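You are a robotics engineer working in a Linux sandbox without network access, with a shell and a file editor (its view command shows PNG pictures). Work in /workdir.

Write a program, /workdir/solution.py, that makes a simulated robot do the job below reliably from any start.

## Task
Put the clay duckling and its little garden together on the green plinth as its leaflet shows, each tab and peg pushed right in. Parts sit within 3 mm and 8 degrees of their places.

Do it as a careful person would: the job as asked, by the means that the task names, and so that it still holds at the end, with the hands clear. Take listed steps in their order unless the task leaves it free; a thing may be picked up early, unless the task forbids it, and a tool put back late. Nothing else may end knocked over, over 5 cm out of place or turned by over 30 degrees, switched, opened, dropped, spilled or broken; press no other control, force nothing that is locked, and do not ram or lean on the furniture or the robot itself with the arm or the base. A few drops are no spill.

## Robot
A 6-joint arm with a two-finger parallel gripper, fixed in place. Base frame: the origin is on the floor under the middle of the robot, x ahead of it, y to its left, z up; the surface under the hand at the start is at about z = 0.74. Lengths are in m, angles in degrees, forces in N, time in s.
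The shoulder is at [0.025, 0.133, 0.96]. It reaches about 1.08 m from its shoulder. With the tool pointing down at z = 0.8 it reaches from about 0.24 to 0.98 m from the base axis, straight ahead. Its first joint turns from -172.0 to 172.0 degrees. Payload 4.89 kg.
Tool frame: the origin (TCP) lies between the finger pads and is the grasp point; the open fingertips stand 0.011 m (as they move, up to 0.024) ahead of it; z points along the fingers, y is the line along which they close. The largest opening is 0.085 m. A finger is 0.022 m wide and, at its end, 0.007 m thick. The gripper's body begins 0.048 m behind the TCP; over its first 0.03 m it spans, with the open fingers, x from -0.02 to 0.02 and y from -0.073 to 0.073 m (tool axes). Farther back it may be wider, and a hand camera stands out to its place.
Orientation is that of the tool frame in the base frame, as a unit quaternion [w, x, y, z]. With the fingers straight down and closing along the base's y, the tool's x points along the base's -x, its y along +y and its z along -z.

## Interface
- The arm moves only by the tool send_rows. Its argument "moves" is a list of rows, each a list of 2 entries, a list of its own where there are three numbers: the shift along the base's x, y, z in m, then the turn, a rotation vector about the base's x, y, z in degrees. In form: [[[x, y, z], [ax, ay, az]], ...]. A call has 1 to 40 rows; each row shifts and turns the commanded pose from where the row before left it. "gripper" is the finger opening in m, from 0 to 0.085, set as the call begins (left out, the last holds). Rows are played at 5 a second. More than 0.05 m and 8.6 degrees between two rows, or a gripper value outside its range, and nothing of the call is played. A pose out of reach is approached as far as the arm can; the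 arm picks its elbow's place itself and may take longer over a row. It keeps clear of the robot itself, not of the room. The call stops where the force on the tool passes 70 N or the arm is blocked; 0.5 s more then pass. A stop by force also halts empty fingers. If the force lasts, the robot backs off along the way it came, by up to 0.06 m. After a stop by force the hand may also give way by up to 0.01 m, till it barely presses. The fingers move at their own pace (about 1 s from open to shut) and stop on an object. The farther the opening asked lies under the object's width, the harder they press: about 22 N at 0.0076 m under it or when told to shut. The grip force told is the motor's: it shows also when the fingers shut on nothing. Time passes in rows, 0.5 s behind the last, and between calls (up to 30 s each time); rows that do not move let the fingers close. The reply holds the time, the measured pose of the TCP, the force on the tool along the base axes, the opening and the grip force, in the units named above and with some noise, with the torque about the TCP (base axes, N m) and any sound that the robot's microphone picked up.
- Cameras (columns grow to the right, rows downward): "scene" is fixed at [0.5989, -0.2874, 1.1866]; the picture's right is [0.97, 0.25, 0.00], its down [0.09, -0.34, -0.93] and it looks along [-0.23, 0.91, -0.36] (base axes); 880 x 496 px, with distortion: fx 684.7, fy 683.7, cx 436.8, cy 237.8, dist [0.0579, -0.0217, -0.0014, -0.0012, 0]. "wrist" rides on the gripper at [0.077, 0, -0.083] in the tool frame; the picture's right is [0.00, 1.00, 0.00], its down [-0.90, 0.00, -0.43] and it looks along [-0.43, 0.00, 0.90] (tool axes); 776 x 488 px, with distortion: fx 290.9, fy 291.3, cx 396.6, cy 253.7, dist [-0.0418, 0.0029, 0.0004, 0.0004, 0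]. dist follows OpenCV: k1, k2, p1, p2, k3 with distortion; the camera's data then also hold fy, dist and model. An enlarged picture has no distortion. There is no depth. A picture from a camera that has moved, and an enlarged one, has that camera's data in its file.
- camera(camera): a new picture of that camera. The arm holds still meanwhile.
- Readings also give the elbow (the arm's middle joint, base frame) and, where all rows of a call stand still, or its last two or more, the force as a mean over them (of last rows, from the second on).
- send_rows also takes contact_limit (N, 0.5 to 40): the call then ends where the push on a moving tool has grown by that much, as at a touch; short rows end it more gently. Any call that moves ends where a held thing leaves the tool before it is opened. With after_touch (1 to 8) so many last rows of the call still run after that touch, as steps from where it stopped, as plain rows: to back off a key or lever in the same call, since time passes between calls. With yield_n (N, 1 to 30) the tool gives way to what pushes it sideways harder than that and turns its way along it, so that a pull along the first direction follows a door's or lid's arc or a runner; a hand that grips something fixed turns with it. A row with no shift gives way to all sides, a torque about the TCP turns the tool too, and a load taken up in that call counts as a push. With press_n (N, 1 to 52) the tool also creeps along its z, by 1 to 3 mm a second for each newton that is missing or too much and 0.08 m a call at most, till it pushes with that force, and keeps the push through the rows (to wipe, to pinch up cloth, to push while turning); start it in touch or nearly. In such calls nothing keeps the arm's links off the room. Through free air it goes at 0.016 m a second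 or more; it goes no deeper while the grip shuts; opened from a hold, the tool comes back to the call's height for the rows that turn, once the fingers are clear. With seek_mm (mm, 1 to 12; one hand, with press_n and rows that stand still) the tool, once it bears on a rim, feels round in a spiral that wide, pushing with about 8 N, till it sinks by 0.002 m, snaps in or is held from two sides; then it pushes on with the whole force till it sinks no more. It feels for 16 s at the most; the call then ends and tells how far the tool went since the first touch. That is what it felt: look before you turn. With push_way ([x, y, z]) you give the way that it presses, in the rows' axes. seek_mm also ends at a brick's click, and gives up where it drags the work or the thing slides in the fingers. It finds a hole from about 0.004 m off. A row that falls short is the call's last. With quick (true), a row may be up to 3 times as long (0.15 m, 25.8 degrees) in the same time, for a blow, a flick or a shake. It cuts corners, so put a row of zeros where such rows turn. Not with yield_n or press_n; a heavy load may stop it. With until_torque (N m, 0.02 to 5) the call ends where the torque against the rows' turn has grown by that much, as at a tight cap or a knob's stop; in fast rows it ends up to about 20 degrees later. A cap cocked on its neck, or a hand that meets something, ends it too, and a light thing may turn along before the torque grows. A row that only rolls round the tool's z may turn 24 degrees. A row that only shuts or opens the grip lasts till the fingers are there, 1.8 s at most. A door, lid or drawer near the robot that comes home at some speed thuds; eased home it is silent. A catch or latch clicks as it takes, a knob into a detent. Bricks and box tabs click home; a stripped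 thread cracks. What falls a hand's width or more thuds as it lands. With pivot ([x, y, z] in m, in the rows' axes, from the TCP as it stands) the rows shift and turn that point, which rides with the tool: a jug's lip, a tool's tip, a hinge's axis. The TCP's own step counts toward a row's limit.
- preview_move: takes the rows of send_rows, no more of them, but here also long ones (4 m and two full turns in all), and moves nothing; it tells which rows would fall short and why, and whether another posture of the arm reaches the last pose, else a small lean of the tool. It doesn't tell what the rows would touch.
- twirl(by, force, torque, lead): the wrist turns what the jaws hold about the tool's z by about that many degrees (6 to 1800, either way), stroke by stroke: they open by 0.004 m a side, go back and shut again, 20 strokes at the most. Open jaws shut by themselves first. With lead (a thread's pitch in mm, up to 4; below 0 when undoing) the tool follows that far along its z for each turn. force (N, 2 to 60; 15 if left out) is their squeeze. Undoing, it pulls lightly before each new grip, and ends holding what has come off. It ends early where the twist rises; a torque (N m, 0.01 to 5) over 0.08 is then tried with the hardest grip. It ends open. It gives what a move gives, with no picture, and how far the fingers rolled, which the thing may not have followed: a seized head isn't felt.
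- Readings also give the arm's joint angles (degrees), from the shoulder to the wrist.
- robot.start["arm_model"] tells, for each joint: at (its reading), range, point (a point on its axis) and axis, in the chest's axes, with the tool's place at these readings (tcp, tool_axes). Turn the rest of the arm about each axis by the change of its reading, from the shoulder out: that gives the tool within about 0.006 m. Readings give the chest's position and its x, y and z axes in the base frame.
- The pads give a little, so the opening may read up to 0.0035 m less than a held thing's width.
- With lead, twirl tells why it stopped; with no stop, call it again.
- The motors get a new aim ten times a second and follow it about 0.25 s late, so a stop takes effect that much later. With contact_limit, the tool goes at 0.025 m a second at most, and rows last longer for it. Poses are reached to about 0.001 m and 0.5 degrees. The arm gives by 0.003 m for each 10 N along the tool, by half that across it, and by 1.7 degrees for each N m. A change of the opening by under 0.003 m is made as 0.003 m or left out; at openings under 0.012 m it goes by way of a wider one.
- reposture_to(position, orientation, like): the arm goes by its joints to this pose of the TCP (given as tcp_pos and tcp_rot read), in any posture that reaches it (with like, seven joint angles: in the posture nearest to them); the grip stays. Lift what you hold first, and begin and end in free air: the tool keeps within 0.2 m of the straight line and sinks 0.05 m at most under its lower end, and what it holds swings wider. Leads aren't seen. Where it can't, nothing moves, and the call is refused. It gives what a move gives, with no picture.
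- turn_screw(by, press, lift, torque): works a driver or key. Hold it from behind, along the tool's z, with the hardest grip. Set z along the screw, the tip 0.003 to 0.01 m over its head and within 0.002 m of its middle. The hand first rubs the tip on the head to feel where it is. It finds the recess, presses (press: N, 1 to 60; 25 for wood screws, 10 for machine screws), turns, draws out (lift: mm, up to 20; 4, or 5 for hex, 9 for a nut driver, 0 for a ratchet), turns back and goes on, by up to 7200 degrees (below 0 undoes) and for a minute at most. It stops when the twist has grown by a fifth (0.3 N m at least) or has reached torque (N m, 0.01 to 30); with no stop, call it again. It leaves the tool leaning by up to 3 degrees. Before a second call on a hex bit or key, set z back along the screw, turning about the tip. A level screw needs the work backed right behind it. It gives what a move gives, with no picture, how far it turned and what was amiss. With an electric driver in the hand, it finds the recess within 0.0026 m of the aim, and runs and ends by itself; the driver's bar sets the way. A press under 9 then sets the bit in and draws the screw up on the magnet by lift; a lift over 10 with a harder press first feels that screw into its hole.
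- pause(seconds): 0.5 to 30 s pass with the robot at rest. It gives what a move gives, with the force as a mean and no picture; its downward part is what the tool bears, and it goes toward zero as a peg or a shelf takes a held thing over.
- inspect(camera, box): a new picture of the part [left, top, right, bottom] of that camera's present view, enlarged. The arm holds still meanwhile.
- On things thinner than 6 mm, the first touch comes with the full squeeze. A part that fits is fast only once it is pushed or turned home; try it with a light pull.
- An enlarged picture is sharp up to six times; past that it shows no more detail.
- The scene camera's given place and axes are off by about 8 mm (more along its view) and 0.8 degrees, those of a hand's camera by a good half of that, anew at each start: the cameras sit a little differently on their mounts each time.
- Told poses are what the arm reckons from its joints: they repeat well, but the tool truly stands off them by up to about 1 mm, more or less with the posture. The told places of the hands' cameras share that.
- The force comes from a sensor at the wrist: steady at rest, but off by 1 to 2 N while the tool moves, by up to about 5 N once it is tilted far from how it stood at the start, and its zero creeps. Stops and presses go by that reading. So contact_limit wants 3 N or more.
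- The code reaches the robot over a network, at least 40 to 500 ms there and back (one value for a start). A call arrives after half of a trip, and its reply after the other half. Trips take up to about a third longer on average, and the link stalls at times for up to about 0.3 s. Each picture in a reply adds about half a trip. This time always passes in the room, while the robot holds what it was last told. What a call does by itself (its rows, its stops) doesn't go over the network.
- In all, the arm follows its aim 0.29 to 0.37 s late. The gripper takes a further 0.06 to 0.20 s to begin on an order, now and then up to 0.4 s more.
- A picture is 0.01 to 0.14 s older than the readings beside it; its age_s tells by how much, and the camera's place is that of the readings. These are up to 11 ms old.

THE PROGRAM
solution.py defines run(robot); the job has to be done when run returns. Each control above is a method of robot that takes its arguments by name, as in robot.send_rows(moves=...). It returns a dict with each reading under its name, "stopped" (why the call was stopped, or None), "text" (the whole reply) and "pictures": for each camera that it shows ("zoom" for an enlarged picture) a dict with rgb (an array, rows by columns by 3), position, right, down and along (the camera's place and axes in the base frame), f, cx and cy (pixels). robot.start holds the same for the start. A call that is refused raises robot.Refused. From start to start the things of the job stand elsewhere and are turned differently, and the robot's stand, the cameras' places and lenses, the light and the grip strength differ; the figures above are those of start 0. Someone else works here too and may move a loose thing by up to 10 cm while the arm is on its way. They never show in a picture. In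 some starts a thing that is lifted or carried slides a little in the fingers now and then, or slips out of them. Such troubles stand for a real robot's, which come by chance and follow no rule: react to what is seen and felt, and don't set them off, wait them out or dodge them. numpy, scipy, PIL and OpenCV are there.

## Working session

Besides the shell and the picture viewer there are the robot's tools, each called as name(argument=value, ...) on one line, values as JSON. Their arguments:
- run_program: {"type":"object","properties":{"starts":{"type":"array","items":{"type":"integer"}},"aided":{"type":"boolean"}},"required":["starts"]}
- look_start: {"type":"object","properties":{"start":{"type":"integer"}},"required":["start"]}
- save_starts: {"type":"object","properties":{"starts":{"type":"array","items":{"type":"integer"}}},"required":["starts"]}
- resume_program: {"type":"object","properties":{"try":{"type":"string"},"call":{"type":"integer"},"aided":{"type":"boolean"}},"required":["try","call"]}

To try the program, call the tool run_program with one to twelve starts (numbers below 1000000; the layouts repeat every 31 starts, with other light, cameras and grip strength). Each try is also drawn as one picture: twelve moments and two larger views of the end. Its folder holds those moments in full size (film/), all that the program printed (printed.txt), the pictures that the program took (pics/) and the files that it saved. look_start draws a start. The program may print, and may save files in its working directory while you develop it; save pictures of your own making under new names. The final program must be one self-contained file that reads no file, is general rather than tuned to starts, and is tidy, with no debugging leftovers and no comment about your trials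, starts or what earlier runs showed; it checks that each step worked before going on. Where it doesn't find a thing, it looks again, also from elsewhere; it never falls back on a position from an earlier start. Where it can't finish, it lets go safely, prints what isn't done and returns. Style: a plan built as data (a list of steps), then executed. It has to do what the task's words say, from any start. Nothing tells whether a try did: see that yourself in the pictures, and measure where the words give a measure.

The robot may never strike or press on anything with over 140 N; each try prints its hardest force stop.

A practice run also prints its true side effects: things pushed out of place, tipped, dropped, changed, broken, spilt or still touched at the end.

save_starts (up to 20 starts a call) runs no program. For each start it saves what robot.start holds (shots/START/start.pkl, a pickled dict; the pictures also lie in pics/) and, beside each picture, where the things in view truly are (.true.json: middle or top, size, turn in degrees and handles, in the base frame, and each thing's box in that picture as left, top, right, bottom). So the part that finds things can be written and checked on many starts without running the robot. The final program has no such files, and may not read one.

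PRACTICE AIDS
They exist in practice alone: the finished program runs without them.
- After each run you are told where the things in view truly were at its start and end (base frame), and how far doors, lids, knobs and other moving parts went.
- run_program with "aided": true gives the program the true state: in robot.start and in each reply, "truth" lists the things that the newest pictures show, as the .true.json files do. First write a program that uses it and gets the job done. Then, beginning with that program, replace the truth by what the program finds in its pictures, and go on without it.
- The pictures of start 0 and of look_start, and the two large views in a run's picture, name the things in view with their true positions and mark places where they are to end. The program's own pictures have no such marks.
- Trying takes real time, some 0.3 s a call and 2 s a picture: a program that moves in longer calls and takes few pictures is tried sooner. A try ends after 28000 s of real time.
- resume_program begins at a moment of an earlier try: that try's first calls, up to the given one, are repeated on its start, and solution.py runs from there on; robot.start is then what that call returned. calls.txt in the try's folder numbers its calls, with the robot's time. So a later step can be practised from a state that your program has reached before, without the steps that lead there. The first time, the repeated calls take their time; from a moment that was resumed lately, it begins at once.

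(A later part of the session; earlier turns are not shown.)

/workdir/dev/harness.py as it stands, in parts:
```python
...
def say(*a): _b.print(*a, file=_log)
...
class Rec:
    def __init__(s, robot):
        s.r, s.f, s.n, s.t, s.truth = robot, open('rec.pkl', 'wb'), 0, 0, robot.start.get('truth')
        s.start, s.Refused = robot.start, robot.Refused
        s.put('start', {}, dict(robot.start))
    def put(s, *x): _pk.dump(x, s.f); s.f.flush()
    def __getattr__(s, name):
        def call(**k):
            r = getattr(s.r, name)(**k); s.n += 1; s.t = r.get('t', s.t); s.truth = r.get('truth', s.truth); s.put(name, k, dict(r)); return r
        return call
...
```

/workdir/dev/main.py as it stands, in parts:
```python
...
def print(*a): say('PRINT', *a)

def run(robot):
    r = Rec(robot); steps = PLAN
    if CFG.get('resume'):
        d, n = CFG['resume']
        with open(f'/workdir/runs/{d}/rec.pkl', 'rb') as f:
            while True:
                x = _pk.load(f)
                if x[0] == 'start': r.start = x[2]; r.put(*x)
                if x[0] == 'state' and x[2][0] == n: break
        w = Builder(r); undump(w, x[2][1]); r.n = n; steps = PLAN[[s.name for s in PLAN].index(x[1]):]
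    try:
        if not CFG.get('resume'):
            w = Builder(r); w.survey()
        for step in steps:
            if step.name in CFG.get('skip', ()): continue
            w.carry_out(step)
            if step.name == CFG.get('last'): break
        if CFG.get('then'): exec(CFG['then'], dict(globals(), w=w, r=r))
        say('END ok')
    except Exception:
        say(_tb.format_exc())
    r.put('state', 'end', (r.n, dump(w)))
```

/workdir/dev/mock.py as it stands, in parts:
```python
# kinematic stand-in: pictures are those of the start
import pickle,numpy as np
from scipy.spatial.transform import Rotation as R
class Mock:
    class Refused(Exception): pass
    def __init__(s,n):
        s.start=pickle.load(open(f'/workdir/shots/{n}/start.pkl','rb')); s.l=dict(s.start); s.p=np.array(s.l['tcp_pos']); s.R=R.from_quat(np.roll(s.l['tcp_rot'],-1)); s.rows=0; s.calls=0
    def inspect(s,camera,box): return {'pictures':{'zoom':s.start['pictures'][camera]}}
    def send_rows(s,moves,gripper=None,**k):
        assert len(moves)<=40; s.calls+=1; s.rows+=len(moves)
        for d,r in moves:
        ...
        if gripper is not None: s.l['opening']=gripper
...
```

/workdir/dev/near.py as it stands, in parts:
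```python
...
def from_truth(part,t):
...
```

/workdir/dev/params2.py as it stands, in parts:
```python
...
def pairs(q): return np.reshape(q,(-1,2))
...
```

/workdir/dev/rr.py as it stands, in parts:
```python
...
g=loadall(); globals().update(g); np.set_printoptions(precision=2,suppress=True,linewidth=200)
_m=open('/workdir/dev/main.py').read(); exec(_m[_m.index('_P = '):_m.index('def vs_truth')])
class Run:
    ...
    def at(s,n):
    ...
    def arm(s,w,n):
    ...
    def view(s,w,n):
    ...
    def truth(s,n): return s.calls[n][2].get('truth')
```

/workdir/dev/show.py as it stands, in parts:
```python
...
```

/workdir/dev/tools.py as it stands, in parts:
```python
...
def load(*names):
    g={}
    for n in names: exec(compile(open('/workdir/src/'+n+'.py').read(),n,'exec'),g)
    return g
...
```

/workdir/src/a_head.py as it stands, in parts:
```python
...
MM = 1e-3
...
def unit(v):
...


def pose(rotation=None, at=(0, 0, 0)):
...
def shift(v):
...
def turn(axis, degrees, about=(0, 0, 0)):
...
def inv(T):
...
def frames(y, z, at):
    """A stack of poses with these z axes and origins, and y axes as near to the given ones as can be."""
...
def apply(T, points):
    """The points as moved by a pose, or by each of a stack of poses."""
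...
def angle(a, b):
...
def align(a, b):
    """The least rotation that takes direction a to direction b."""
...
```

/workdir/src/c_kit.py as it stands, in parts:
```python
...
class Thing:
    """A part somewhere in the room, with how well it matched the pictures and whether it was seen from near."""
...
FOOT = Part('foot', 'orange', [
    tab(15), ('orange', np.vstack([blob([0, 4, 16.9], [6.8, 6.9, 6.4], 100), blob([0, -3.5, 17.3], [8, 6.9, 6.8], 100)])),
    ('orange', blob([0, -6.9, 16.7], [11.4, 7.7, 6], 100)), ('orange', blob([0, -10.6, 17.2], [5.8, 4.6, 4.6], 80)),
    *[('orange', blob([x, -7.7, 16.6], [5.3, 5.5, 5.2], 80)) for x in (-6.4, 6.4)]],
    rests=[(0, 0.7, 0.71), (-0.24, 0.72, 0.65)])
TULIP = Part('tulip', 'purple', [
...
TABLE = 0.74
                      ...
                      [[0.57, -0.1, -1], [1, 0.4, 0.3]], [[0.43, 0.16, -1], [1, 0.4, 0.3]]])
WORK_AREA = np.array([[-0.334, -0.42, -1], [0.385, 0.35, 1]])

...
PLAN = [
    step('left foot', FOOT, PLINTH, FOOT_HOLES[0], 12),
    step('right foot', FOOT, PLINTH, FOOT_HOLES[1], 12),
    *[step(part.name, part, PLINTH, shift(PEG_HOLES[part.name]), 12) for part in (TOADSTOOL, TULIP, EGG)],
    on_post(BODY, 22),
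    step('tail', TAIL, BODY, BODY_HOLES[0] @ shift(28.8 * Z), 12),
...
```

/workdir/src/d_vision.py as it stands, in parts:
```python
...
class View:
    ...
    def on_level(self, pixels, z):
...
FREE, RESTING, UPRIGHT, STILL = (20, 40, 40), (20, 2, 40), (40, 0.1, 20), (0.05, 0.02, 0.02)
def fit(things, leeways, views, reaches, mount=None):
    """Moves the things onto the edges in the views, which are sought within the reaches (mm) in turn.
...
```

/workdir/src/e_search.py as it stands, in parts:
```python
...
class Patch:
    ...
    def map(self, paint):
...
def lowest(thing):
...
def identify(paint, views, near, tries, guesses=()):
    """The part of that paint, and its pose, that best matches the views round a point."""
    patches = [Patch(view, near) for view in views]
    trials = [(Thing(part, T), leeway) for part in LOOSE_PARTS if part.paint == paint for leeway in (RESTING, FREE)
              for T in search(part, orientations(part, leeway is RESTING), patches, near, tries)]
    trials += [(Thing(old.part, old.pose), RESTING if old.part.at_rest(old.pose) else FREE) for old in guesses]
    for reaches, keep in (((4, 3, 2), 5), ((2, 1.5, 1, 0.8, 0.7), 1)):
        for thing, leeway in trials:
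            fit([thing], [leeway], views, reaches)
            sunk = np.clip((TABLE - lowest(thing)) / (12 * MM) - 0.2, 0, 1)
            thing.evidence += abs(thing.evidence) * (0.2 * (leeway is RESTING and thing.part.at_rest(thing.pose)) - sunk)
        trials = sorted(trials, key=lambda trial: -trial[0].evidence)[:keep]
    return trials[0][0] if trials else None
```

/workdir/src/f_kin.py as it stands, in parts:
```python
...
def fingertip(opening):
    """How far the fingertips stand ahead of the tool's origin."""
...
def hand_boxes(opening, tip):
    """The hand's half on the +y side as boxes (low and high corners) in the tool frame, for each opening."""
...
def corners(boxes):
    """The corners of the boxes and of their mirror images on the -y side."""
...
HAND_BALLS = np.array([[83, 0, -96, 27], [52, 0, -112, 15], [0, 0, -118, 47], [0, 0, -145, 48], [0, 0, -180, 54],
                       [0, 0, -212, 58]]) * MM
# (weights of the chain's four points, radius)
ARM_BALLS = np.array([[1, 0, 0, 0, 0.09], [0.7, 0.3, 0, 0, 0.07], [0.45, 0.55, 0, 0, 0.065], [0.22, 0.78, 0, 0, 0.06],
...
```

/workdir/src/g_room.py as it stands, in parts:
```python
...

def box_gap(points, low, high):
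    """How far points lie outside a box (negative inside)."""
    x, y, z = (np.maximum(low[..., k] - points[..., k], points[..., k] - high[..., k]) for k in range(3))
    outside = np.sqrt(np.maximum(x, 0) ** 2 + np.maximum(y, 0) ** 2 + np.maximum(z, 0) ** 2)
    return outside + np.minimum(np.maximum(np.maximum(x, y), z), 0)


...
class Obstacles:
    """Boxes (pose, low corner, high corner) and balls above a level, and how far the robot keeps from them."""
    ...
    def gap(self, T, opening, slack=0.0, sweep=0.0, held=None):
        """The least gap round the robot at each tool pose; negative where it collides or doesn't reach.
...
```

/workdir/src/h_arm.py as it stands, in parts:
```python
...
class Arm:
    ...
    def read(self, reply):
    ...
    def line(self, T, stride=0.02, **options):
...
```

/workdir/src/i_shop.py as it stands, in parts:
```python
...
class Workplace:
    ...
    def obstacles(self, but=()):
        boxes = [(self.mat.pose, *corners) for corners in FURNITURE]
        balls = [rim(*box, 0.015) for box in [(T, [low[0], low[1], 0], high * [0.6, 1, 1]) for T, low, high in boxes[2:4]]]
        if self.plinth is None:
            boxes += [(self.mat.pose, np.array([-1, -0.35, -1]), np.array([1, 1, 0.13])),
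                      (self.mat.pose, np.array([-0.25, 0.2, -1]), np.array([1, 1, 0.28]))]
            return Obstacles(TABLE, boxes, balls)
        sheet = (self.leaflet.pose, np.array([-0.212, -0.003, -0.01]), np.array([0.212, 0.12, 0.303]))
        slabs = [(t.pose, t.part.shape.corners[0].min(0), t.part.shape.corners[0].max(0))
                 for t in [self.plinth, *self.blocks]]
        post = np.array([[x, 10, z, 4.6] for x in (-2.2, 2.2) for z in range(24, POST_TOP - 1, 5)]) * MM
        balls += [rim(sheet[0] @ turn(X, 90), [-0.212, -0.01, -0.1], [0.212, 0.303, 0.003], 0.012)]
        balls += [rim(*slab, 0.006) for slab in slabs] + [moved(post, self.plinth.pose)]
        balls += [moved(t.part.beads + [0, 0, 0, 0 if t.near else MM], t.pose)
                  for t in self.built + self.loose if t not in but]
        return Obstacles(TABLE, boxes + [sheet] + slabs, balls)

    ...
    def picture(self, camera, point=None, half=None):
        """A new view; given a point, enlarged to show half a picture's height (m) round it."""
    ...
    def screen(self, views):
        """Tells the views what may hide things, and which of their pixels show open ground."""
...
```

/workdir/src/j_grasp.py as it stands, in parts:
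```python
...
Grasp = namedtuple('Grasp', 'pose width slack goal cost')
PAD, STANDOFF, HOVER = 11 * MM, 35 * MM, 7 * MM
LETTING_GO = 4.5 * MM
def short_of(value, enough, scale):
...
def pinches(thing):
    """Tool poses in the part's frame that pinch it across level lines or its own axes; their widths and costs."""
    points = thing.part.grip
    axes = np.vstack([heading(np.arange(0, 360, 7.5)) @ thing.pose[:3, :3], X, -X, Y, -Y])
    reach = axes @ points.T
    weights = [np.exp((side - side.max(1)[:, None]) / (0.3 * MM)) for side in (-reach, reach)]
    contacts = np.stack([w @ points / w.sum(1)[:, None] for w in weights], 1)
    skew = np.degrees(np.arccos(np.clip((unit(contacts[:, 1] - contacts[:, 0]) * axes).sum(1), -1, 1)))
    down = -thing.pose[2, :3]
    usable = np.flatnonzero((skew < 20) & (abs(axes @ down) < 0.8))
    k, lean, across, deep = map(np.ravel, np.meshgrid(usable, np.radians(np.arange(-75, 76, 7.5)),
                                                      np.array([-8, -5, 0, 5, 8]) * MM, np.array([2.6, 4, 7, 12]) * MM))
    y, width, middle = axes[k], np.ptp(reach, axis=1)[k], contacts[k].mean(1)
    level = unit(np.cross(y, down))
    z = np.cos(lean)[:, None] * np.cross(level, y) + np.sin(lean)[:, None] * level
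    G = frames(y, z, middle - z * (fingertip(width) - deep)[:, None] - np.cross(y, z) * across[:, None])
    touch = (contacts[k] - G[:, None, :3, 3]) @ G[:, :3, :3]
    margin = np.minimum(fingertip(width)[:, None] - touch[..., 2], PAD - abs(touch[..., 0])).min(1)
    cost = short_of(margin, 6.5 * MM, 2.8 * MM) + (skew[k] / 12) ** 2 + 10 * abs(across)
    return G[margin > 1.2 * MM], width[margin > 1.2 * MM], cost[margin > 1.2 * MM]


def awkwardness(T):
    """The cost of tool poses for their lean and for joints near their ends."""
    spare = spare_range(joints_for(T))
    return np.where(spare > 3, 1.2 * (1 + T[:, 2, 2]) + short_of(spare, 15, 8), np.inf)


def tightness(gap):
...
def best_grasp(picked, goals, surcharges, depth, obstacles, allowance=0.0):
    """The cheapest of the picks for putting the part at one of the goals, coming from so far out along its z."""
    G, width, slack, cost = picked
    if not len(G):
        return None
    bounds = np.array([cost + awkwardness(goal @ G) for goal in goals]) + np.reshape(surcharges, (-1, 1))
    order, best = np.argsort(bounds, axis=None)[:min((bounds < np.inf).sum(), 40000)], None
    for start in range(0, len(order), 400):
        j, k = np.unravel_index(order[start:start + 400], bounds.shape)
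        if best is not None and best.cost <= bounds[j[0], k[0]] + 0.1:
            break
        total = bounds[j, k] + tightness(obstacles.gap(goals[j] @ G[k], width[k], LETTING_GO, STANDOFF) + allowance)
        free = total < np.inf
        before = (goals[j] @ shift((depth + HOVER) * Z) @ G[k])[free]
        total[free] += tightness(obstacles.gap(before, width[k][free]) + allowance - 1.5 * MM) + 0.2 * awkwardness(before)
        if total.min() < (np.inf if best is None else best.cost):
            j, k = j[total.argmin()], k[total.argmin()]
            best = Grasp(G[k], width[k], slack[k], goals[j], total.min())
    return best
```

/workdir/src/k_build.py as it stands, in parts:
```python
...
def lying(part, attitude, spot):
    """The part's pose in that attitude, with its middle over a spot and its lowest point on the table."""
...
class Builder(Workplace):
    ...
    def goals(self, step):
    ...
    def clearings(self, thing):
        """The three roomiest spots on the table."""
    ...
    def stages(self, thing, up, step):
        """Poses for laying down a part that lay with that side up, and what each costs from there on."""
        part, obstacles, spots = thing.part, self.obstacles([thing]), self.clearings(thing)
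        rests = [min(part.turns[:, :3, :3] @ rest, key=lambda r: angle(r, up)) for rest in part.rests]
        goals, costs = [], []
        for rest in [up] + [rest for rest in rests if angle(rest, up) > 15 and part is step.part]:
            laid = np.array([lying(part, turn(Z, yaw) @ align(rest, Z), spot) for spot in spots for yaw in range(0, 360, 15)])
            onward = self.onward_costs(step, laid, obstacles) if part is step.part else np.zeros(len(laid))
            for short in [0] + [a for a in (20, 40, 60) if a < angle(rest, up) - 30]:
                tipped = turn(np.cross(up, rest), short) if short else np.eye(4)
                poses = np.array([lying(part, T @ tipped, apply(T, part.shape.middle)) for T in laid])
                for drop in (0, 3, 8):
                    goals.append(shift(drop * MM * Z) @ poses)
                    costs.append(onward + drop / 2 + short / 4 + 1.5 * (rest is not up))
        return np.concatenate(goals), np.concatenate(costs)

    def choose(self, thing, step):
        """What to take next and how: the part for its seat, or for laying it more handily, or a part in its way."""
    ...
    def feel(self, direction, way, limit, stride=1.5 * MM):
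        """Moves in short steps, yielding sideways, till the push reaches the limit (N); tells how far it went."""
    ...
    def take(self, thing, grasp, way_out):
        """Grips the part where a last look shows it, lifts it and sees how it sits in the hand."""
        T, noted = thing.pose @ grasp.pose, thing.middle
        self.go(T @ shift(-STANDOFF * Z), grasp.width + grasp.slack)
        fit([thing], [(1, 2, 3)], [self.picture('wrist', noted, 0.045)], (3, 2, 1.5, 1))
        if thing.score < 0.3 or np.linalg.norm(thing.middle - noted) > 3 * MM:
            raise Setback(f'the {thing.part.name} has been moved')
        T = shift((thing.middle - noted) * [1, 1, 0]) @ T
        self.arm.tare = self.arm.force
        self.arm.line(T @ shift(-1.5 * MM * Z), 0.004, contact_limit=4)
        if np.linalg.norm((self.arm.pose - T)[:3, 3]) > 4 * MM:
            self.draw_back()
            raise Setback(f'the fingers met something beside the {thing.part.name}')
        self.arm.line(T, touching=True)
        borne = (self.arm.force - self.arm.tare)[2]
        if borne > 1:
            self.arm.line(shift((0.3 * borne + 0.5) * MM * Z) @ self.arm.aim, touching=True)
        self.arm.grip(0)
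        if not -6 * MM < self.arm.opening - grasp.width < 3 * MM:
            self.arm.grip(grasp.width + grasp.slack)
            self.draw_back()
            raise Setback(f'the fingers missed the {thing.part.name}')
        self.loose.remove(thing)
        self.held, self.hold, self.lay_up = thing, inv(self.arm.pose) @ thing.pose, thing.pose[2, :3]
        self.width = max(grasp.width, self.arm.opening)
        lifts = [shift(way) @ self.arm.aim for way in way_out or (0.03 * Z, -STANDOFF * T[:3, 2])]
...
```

```bash
cd /workdir && cat > /tmp/t.py <<'E'
import sys; sys.path.insert(0,'/workdir/dev')
from rr import *
from near import from_truth
for d,looks in (('012_start9',(28,30)),('012_start9',(59,61)),('012_start9',(81,83)),('012_start9',(102,104)),('012_start0',(83,85)),('012_start0',(48,50)),('012_start0',(107,109)),('012_start0',(126,128)),('012_start0',(153,155))):
    R=Run(d); w=R.at(looks[0]); V=[R.view(w,n) for n in looks]; 
    c=V[0].on_level(V[0].size/2,TABLE+.01); t=min([t for t in R.truth(looks[0]) if 'foot' in t['name']],key=lambda t:np.linalg.norm(c-t['centre']))
    w.loose=[x for x in w.loose if np.linalg.norm(x.middle-t['centre'])>.02]; w.screen(V)
    C=[Thing(FOOT,x.pose) for x in from_truth(FOOT,t)]
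    for x in C: fit([x],[FREE],V,(5,3,2,1.5,1,.8,.7))
    x=max(C,key=lambda x:x.evidence); print(d,t['tilt'],round(angle(x.pose[:3,2],Z),1),x.pose[2,:3],'low',round((lowest(x)-TABLE)*1000,1),round(x.score,2),round(x.evidence*1000,1))
w=Run('012_start0').at(26)
print([(t.part.name,apply(inv(w.mat.pose),t.middle)) for t in w.loose if t.score<.3])
E
python3 /tmp/t.py; python3 dev/show.py 012_start0 107 128 -q
```

```text
012_start9 44 44.7 [0.01 0.7  0.71] low 0.4 0.75 102.6
012_start9 47 49.8 [-0.25  0.72  0.65] low 0.4 0.72 91.5
012_start9 47 50.3 [-0.26  0.73  0.64] low 0.8 0.7 78.0
012_start9 47 50.6 [-0.24  0.74  0.63] low 0.7 0.7 75.7
012_start0 47 48.7 [-0.23  0.72  0.66] low -0.0 0.77 100.9
012_start0 44 45.5 [-0.    0.71  0.7 ] low 0.4 0.73 84.7
012_start0 161 162.9 [-0.14  0.26 -0.96] low 0.0 0.64 73.0
012_start0 161 163.1 [-0.13  0.26 -0.96] low -0.2 0.79 113.1
012_start0 161 163.1 [-0.14  0.26 -0.96] low -0.2 0.72 91.1
[('head', array([-0.08,  0.31,  0.02]))]
```

View /tmp/a.png

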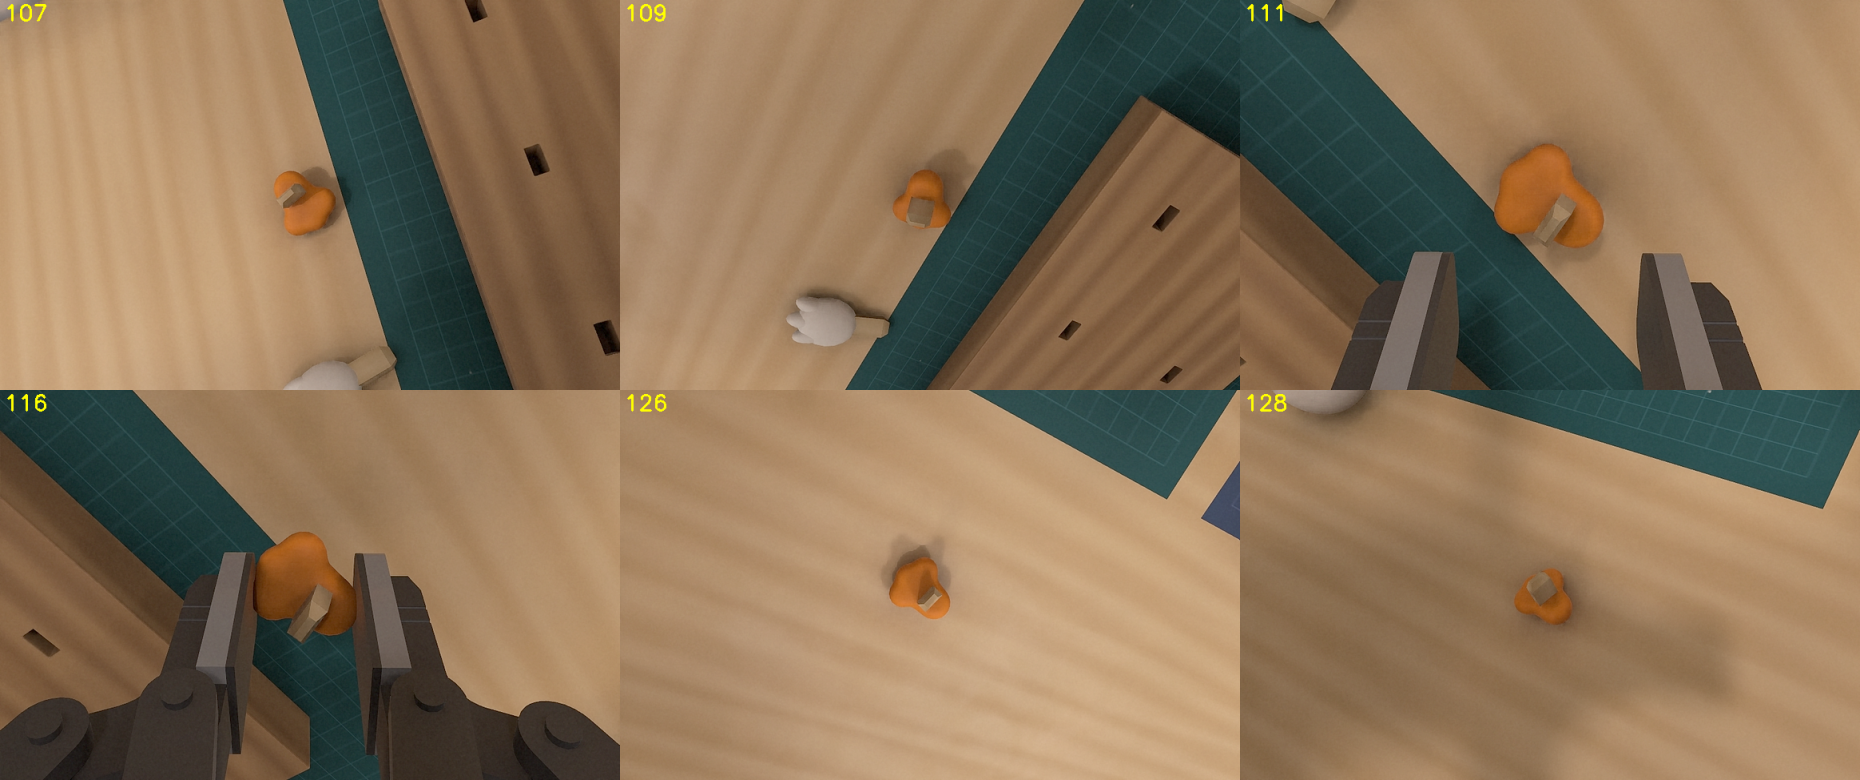

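```bash
cd /workdir && python3 - <<'E'
def sub(p,*pairs):
    p='/workdir/src/'+p; s=open(p).read()
    for a,b in zip(pairs[::2],pairs[1::2]):
        assert s.count(a)==1,(p,a,s.count(a)); s=s.replace(a,b)
    open(p,'w').write(s)
open('/workdir/dev/ed.py','w').write('''def sub(p,*pairs):
    p=p if p.startswith('/') else '/workdir/src/'+p; s=open(p).read()
    for a,b in zip(pairs[::2],pairs[1::2]):
        assert s.count(a)==1,(p,a,s.count(a)); s=s.replace(a,b)
    open(p,'w').write(s)
def between(p,a,b,new):
    p=p if p.startswith('/') else '/workdir/src/'+p; s=open(p).read(); i=s.index(a); j=s.index(b,i+1) if b else len(s)
    open(p,'w').write(s[:i]+new+s[j:])
''')
exec(open('/workdir/dev/ed.py').read())
sub('c_kit.py',"rests=[(0, 0.7, 0.71), (-0.24, 0.72, 0.65)]","rests=[(0, 0.7, 0.71), (-0.24, 0.72, 0.65), (-0.14, 0.26, -0.96)]","[0.385, 0.35, 1]","[0.385, 0.29, 1]")
sub('e_search.py',"sunk = np.clip((TABLE - lowest(thing)) / (12 * MM) - 0.2, 0, 1)","sunk = np.clip((TABLE - lowest(thing)) / (6 * MM) - 0.4, 0, 1)")
sub('f_kin.py',"# (weights of","""

def hand_bottom(T, opening, slack=0.0):
    \"\"\"The height of the hand's lowest point at each tool pose.\"\"\"
    points = corners(hand_boxes(opening + slack, fingertip(opening))).reshape(len(T), -1, 3)
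    lows = np.c_[np.einsum('nki,ni->nk', points, T[:, 2, :3]), T[:, 2, :3] @ HAND_BALLS[:, :3].T - HAND_BALLS[:, 3]]
    return T[:, 2, 3] + lows.min(1)


# (weights of""")
sub('i_shop.py',"""        slabs = [(t.pose, t.part.shape.corners[0].min(0), t.part.shape.corners[0].max(0))
""","""        slabs = [(t.pose, t.part.shape.corners[0].min(0), t.part.shape.corners[0].max(0) - BRUSH * Z)
""","return Obstacles(TABLE, boxes + [sheet] + slabs, balls)","return Obstacles(TABLE - BRUSH, boxes + [sheet] + slabs, balls)")
sub('g_room.py',"def box_gap(points","BRUSH = 1.3 * MM  # flat tops count as lower by this, since the fingertips may brush them\n\n\ndef box_gap(points")
between('j_grasp.py',"    k, lean, across, deep","def awkwardness","""    k, lean, across, deep = map(np.ravel, np.meshgrid(usable, np.radians(np.arange(-67.5, 68, 7.5)),
                                                      np.array([-7.6, -6.4, -4, 0, 4, 6.4, 7.6]) * MM,
                                                      np.array([3.2, 4.3, 6, 10]) * MM))
    y, width, middle = axes[k], np.ptp(reach, axis=1)[k], contacts[k].mean(1)
    level = unit(np.cross(y, down))
    z = np.cos(lean)[:, None] * np.cross(level, y) + np.sin(lean)[:, None] * level
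    G = frames(y, z, middle - z * (fingertip(width) - deep)[:, None] - np.cross(y, z) * across[:, None])
    touch = (contacts[k] - G[:, None, :3, 3]) @ G[:, :3, :3]
    margins = np.array([fingertip(width)[:, None] - touch[..., 2], PAD - abs(touch[..., 0])]).min(2)
    cost = short_of(margins, 6 * MM, 1.8 * MM).sum(0) + (skew[k] / 12) ** 2 + 10 * abs(across)
    firm = margins.min(0) > 2 * MM
    return G[firm], width[firm], cost[firm]


""")
between('j_grasp.py',"    G, width, slack, cost = picked",None,"""    G, width, slack, cost = picked
    best, surcharges = Grasp(None, 0, 0, None, np.inf), np.broadcast_to(surcharges, len(goals))
    kinds = np.unique(goals[:, 2].round(5), axis=0, return_inverse=True)[1]
    for alike in sorted((np.flatnonzero(kinds == k) for k in set(kinds)), key=lambda j: surcharges[j].min()):
        if not len(G) or surcharges[alike].min() + cost.min() > best.cost:
            break
        low = tightness(hand_bottom(goals[alike[0]] @ G, width, LETTING_GO) - obstacles.level + allowance)
        usable = np.flatnonzero(cost + low + surcharges[alike].min() < best.cost)
        bounds = np.array([(cost + low)[usable] + surcharges[j] + awkwardness(goals[j] @ G[usable]) for j in alike])
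        order = np.argsort(bounds, axis=None)[:min((bounds < best.cost).sum(), 40000)]
        for start in range(0, len(order), 400):
            j, k = np.unravel_index(order[start:start + 400], bounds.shape)
            total, j, k = bounds[j, k], alike[j], usable[k]
            if total[0] + 0.1 > best.cost:
                break
            total += tightness(obstacles.gap(goals[j] @ G[k], width[k], LETTING_GO, STANDOFF) + allowance) - low[k]
            free = total < np.inf
            before = (goals[j] @ shift((depth + HOVER) * Z) @ G[k])[free]
            total[free] += tightness(obstacles.gap(before, width[k][free]) + allowance - 1.5 * MM) + 0.2 * awkwardness(before)
            if total.min() < best.cost:
                j, k = j[total.argmin()], k[total.argmin()]
                best = Grasp(G[k], width[k], slack[k], goals[j], total.min())
    return None if best.pose is None else best
""")
sub('k_build.py',"if angle(rest, up) > 15 and","if angle(rest, up) > 8 and","for a in (20, 40, 60) if a < angle(rest, up) - 30]","for a in (15, 30, 45, 60) if a < angle(rest, up) - 30]",
"fit([thing], [(1, 2, 3)], [self.picture('wrist', noted, 0.045)], (3, 2, 1.5, 1))","fit([thing], [(1, 2, 3)], [self.picture('wrist', noted, 0.045)], (3, 2, 1.5, 1, 0.7))",
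"""        borne = (self.arm.force - self.arm.tare)[2]
        if borne > 1:
            self.arm.line(shift((0.3 * borne + 0.5) * MM * Z) @ self.arm.aim, touching=True)
""","""        spare = hand_bottom(T[None], np.array([grasp.width]), grasp.slack)[0] - TABLE
        if spare < 2 * MM:
            self.feel(-Z, spare + 2.5 * MM, 1.2, MM)
            borne = (self.arm.force - self.arm.tare)[2]
            self.arm.line(shift((max(spare, 0) + 0.3 * MM * borne) * Z) @ self.arm.aim, touching=True)
""")
sub('/workdir/dev/harness.py',"r = getattr(s.r, name)(**k);","t0 = _time.time(); r = getattr(s.r, name)(**k); s.wall[name] = s.wall.get(name, 0) + _time.time() - t0;","        s.start, s.Refused","        s.wall = {}\n        s.start, s.Refused")
sub('/workdir/dev/main.py',"    r.put('state', 'end'","    say('wall', r.wall, 'cpu', _time.process_time(), 'rss', __import__('resource').getrusage(0).ru_maxrss // 1000)\n    r.put('state', 'end'")
E
cat > /tmp/q.py <<'E'
import sys; sys.path.insert(0,'/workdir/dev')
from rr import *
def desc(x,G):
    if G is None: return None
    return f"cost {G.cost:.1f} lean {angle((x.pose@G.pose)[:3,2],-Z):.0f}>{angle((G.goal@G.pose)[:3,2],-Z):.0f} goal t{angle(G.goal[:3,2],Z):.0f} low {(lowest(Thing(x.part,G.goal))-TABLE)*1000:.0f} spare {(hand_bottom((x.pose@G.pose)[None],np.array([G.width]),G.slack)[0]-TABLE)*1000:.1f} y{G.pose[:3,1]}"
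if __name__=='__main__':
  for d,n in (('012_start0',26),('012_start9',26)):
    w=Run(d,False).at(n)
    for t in w.loose: t.near=True
    for st in PLAN:
        c=[t for t in w.loose if t.part is st.part and t.score>.3]; x=c[0]; t0=time.time(); G=w.choose(x,st)
        print(st.name,round(angle(x.pose[:3,2],Z)),desc(x,G),round(time.time()-t0,1),flush=True); w.loose.remove(x)
        if st.part is FOOT:
            for up in FOOT.rests:
                y=Thing(FOOT,lying(FOOT,turn(Z,100)@align(up,Z),w.clearings(x)[0])); t0=time.time(); print('    ',up,desc(y,w.choose(y,st)),round(time.time()-t0,1))
        b=Thing(st.part,w.goals(st)[0]); b.near=True; w.built.append(b)
E
python3 /tmp/q.py
```

```text
left foot 50 cost 8.1 lean 8>12 goal t45 low 3 spare 1.7 y[ 0.93  0.36 -0.07] 7.1
     [0.   0.7  0.71] cost 4.2 lean 0>0 goal t45 low 0 spare 1.1 y[1. 0. 0.] 6.1
     [-0.24  0.72  0.65] cost 8.9 lean 7>12 goal t45 low 0 spare 2.6 y[ 0.9   0.41 -0.12] 5.9
     [-0.14  0.26 -0.96] cost 20.8 lean 60>45 goal t59 low 8 spare 0.2 y[ 0.99  0.13 -0.11] 6.4
right foot 44 cost 5.4 lean 45>2 goal t0 low 10 spare 0.6 y[ 1.    0.03 -0.03] 6.3
     [0.   0.7  0.71] cost 5.2 lean 52>8 goal t0 low 10 spare 0.9 y[1. 0. 0.] 6.2
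     [-0.24  0.72  0.65] cost 7.2 lean 52>3 goal t0 low 10 spare -0.2 y[ 0.94  0.33 -0.02] 6.1
     [-0.14  0.26 -0.96] cost 20.6 lean 60>39 goal t64 low 8 spare -0.1 y[ 0.93  0.37 -0.03] 6.4
toadstool 0 cost 0.0 lean 0>0 goal t0 low 10 spare 24.8 y[ 0. -1. -0.] 2.9
tulip 87 cost 2.6 lean 15>15 goal t87 low 0 spare 2.3 y[ 0.61 -0.04  0.79] 5.1
egg 1 cost 0.0 lean 0>1 goal t0 low 10 spare 17.0 y[1. 0. 0.] 2.6
body 1 cost 0.3 lean 30>29 goal t0 low 22 spare 10.4 y[-0.82 -0.58 -0.  ] 3.2
tail 73 None 0.3
right wing 84 cost 9.5 lean 0>0 goal t84 low 0 spare 1.4 y[ 0.77 -0.17 -0.61] 3.2
left wing 84 cost 9.7 lean 0>37 goal t56 low 50 spare -0.3 y[ 0.72 -0.28 -0.63] 4.7
collar 0 cost 2.2 lean 0>0 goal t0 low 67 spare 0.8 y[-0.62  0.78  0.  ] 0.5
head 1 cost 0.0 lean 0>0 goal t0 low 77 spare 11.0 y[ 0. -1. -0.] 3.1
beak 76 cost 2.1 lean 0>15 goal t90 low 88 spare 1.6 y[-1.    0.05  0.01] 1.1
hat 1 cost 0.0 lean 1>0 goal t0 low 113 spare 6.7 y[0. 1. 0.] 2.5
bobble 0 cost 0.1 lean 0>0 goal t0 low 129 spare 9.1 y[ 0. -1. -0.] 2.9
left foot 44 cost 4.3 lean 45>1 goal t0 low 11 spare 1.6 y[1. 0. 0.] 5.9
     [0.   0.7  0.71] cost 4.2 lean 0>0 goal t45 low 0 spare 1.1 y[1. 0. 0.] 5.7
     [-0.24  0.72  0.65] cost 8.9 lean 7>12 goal t45 low 0 spare 2.6 y[ 0.9   0.41 -0.12] 5.8
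     [-0.14  0.26 -0.96] cost 20.8 lean 60>45 goal t59 low 8 spare 0.2 y[ 0.99  0.13 -0.11] 6.5
right foot 44 cost 4.7 lean 0>0 goal t44 low 0 spare 2.5 y[-1.    0.04 -0.04] 6.1
     [0.   0.7  0.71] cost 4.5 lean 52>8 goal t0 low 11 spare 0.9 y[1. 0. 0.] 5.6
     [-0.24  0.72  0.65] cost 7.2 lean 52>3 goal t0 low 11 spare -0.2 y[ 0.94  0.33 -0.02] 5.7
     [-0.14  0.26 -0.96] cost 21.0 lean 52>46 goal t64 low 8 spare 0.6 y[ 0.93  0.37 -0.03] 6.0
toadstool 1 cost 0.1 lean 7>9 goal t0 low 11 spare 27.8 y[ 0.84 -0.54 -0.02] 1.6
tulip 86 cost 5.6 lean 22>22 goal t86 low 0 spare 3.4 y[-0.67 -0.05  0.74] 5.4
egg 103 cost 12.6 lean 0>0 goal t103 low 3 spare 0.2 y[0.31 0.22 0.92] 18.4
body 1 cost 0.3 lean 30>29 goal t0 low 23 spare 12.3 y[-0.88 -0.48 -0.  ] 2.8
tail 75 cost 1.7 lean 15>9 goal t51 low 52 spare 0.7 y[1. 0. 0.] 0.5
right wing 102 cost 4.1 lean 38>10 goal t56 low 51 spare 0.3 y[-1.    0.09 -0.  ] 3.4
left wing 83 cost 5.6 lean 30>13 goal t56 low 51 spare -0.0 y[-0.96  0.29 -0.02] 3.0
collar 1 cost 1.7 lean 0>1 goal t0 low 67 spare 1.4 y[-0.63  0.78 -0.02] 0.6
head 1 cost 0.0 lean 1>0 goal t0 low 77 spare 12.2 y[-1.  0. -0.] 2.4
beak 78 cost 6.8 lean 0>0 goal t78 low 0 spare 1.4 y[ 0.67 -0.19  0.72] 4.4
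hat 1 cost 0.0 lean 1>0 goal t0 low 113 spare 7.2 y[0. 1. 0.] 2.3
bobble 124 cost 3.3 lean 22>102 goal t0 low 129 spare 0.4 y[-0.94  0.34  0.03] 1.0
```

```bash
cd /workdir && ls && ls src dev runs && wc -l src/*.py dev/*.py
```

```text
dev
pics
runs
shots
solution.py
src
start0
dev:
base0.py
build.py
cfg.py
ed.py
exp_base.py
fit_beak.pkl
fit_bobble.pkl
fit_body.pkl
fit_collar.pkl
fit_egg.pkl
fit_foot.pkl
fit_hat.pkl
fit_head.pkl
fit_tail.pkl
fit_toadstool.pkl
fit_tulip.pkl
fit_wing.pkl
fitparts.py
fitplinth.py
harness.py
kin0.py
main.py
mat0.pkl
mock.py
mount0.pkl
near.py
params.py
params2.py
refit.py
replay.py
rr.py
scene0.pkl
scene1.pkl
scene10.pkl
scene11.pkl
scene12.pkl
scene13.pkl
scene14.pkl
scene15.pkl
scene2.pkl
scene3.pkl
scene4.pkl
scene5.pkl
scene6.pkl
scene7.pkl
scene8.pkl
scene9.pkl
scenes.py
show.py
tools.py

runs:
002_start1
003_start0
004_start0
005_start0
006_start0
007_start0
008_start0
009_start0
009_start1
009_start12
009_start2
009_start6
009_start9
010_start0
010_start12
010_start3
010_start9
011_start0
011_start9
012_start0
012_start9

src:
a_head.py
b0_paint.py
b_shape.py
c_kit.py
d_vision.py
e_search.py
f_kin.py
g_room.py
h_arm.py
i_shop.py
j_grasp.py
k_build.py
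   102 src/a_head.py
    34 src/b0_paint.py
   132 src/b_shape.py
   191 src/c_kit.py
   166 src/d_vision.py
   149 src/e_search.py
    87 src/f_kin.py
    81 src/g_room.py
    93 src/h_arm.py
   272 src/i_shop.py
    91 src/j_grasp.py
   277 src/k_build.py
    28 dev/base0.py
     6 dev/build.py
     1 dev/cfg.py
     8 dev/ed.py
    34 dev/exp_base.py
    50 dev/fitparts.py
    27 dev/fitplinth.py
    22 dev/harness.py
    49 dev/kin0.py
    88 dev/main.py
    16 dev/mock.py
    36 dev/near.py
    89 dev/params.py
    55 dev/params2.py
    53 dev/refit.py
    14 dev/replay.py
    27 dev/rr.py
    27 dev/scenes.py
    16 dev/show.py
    48 dev/tools.py
  2369 total
```

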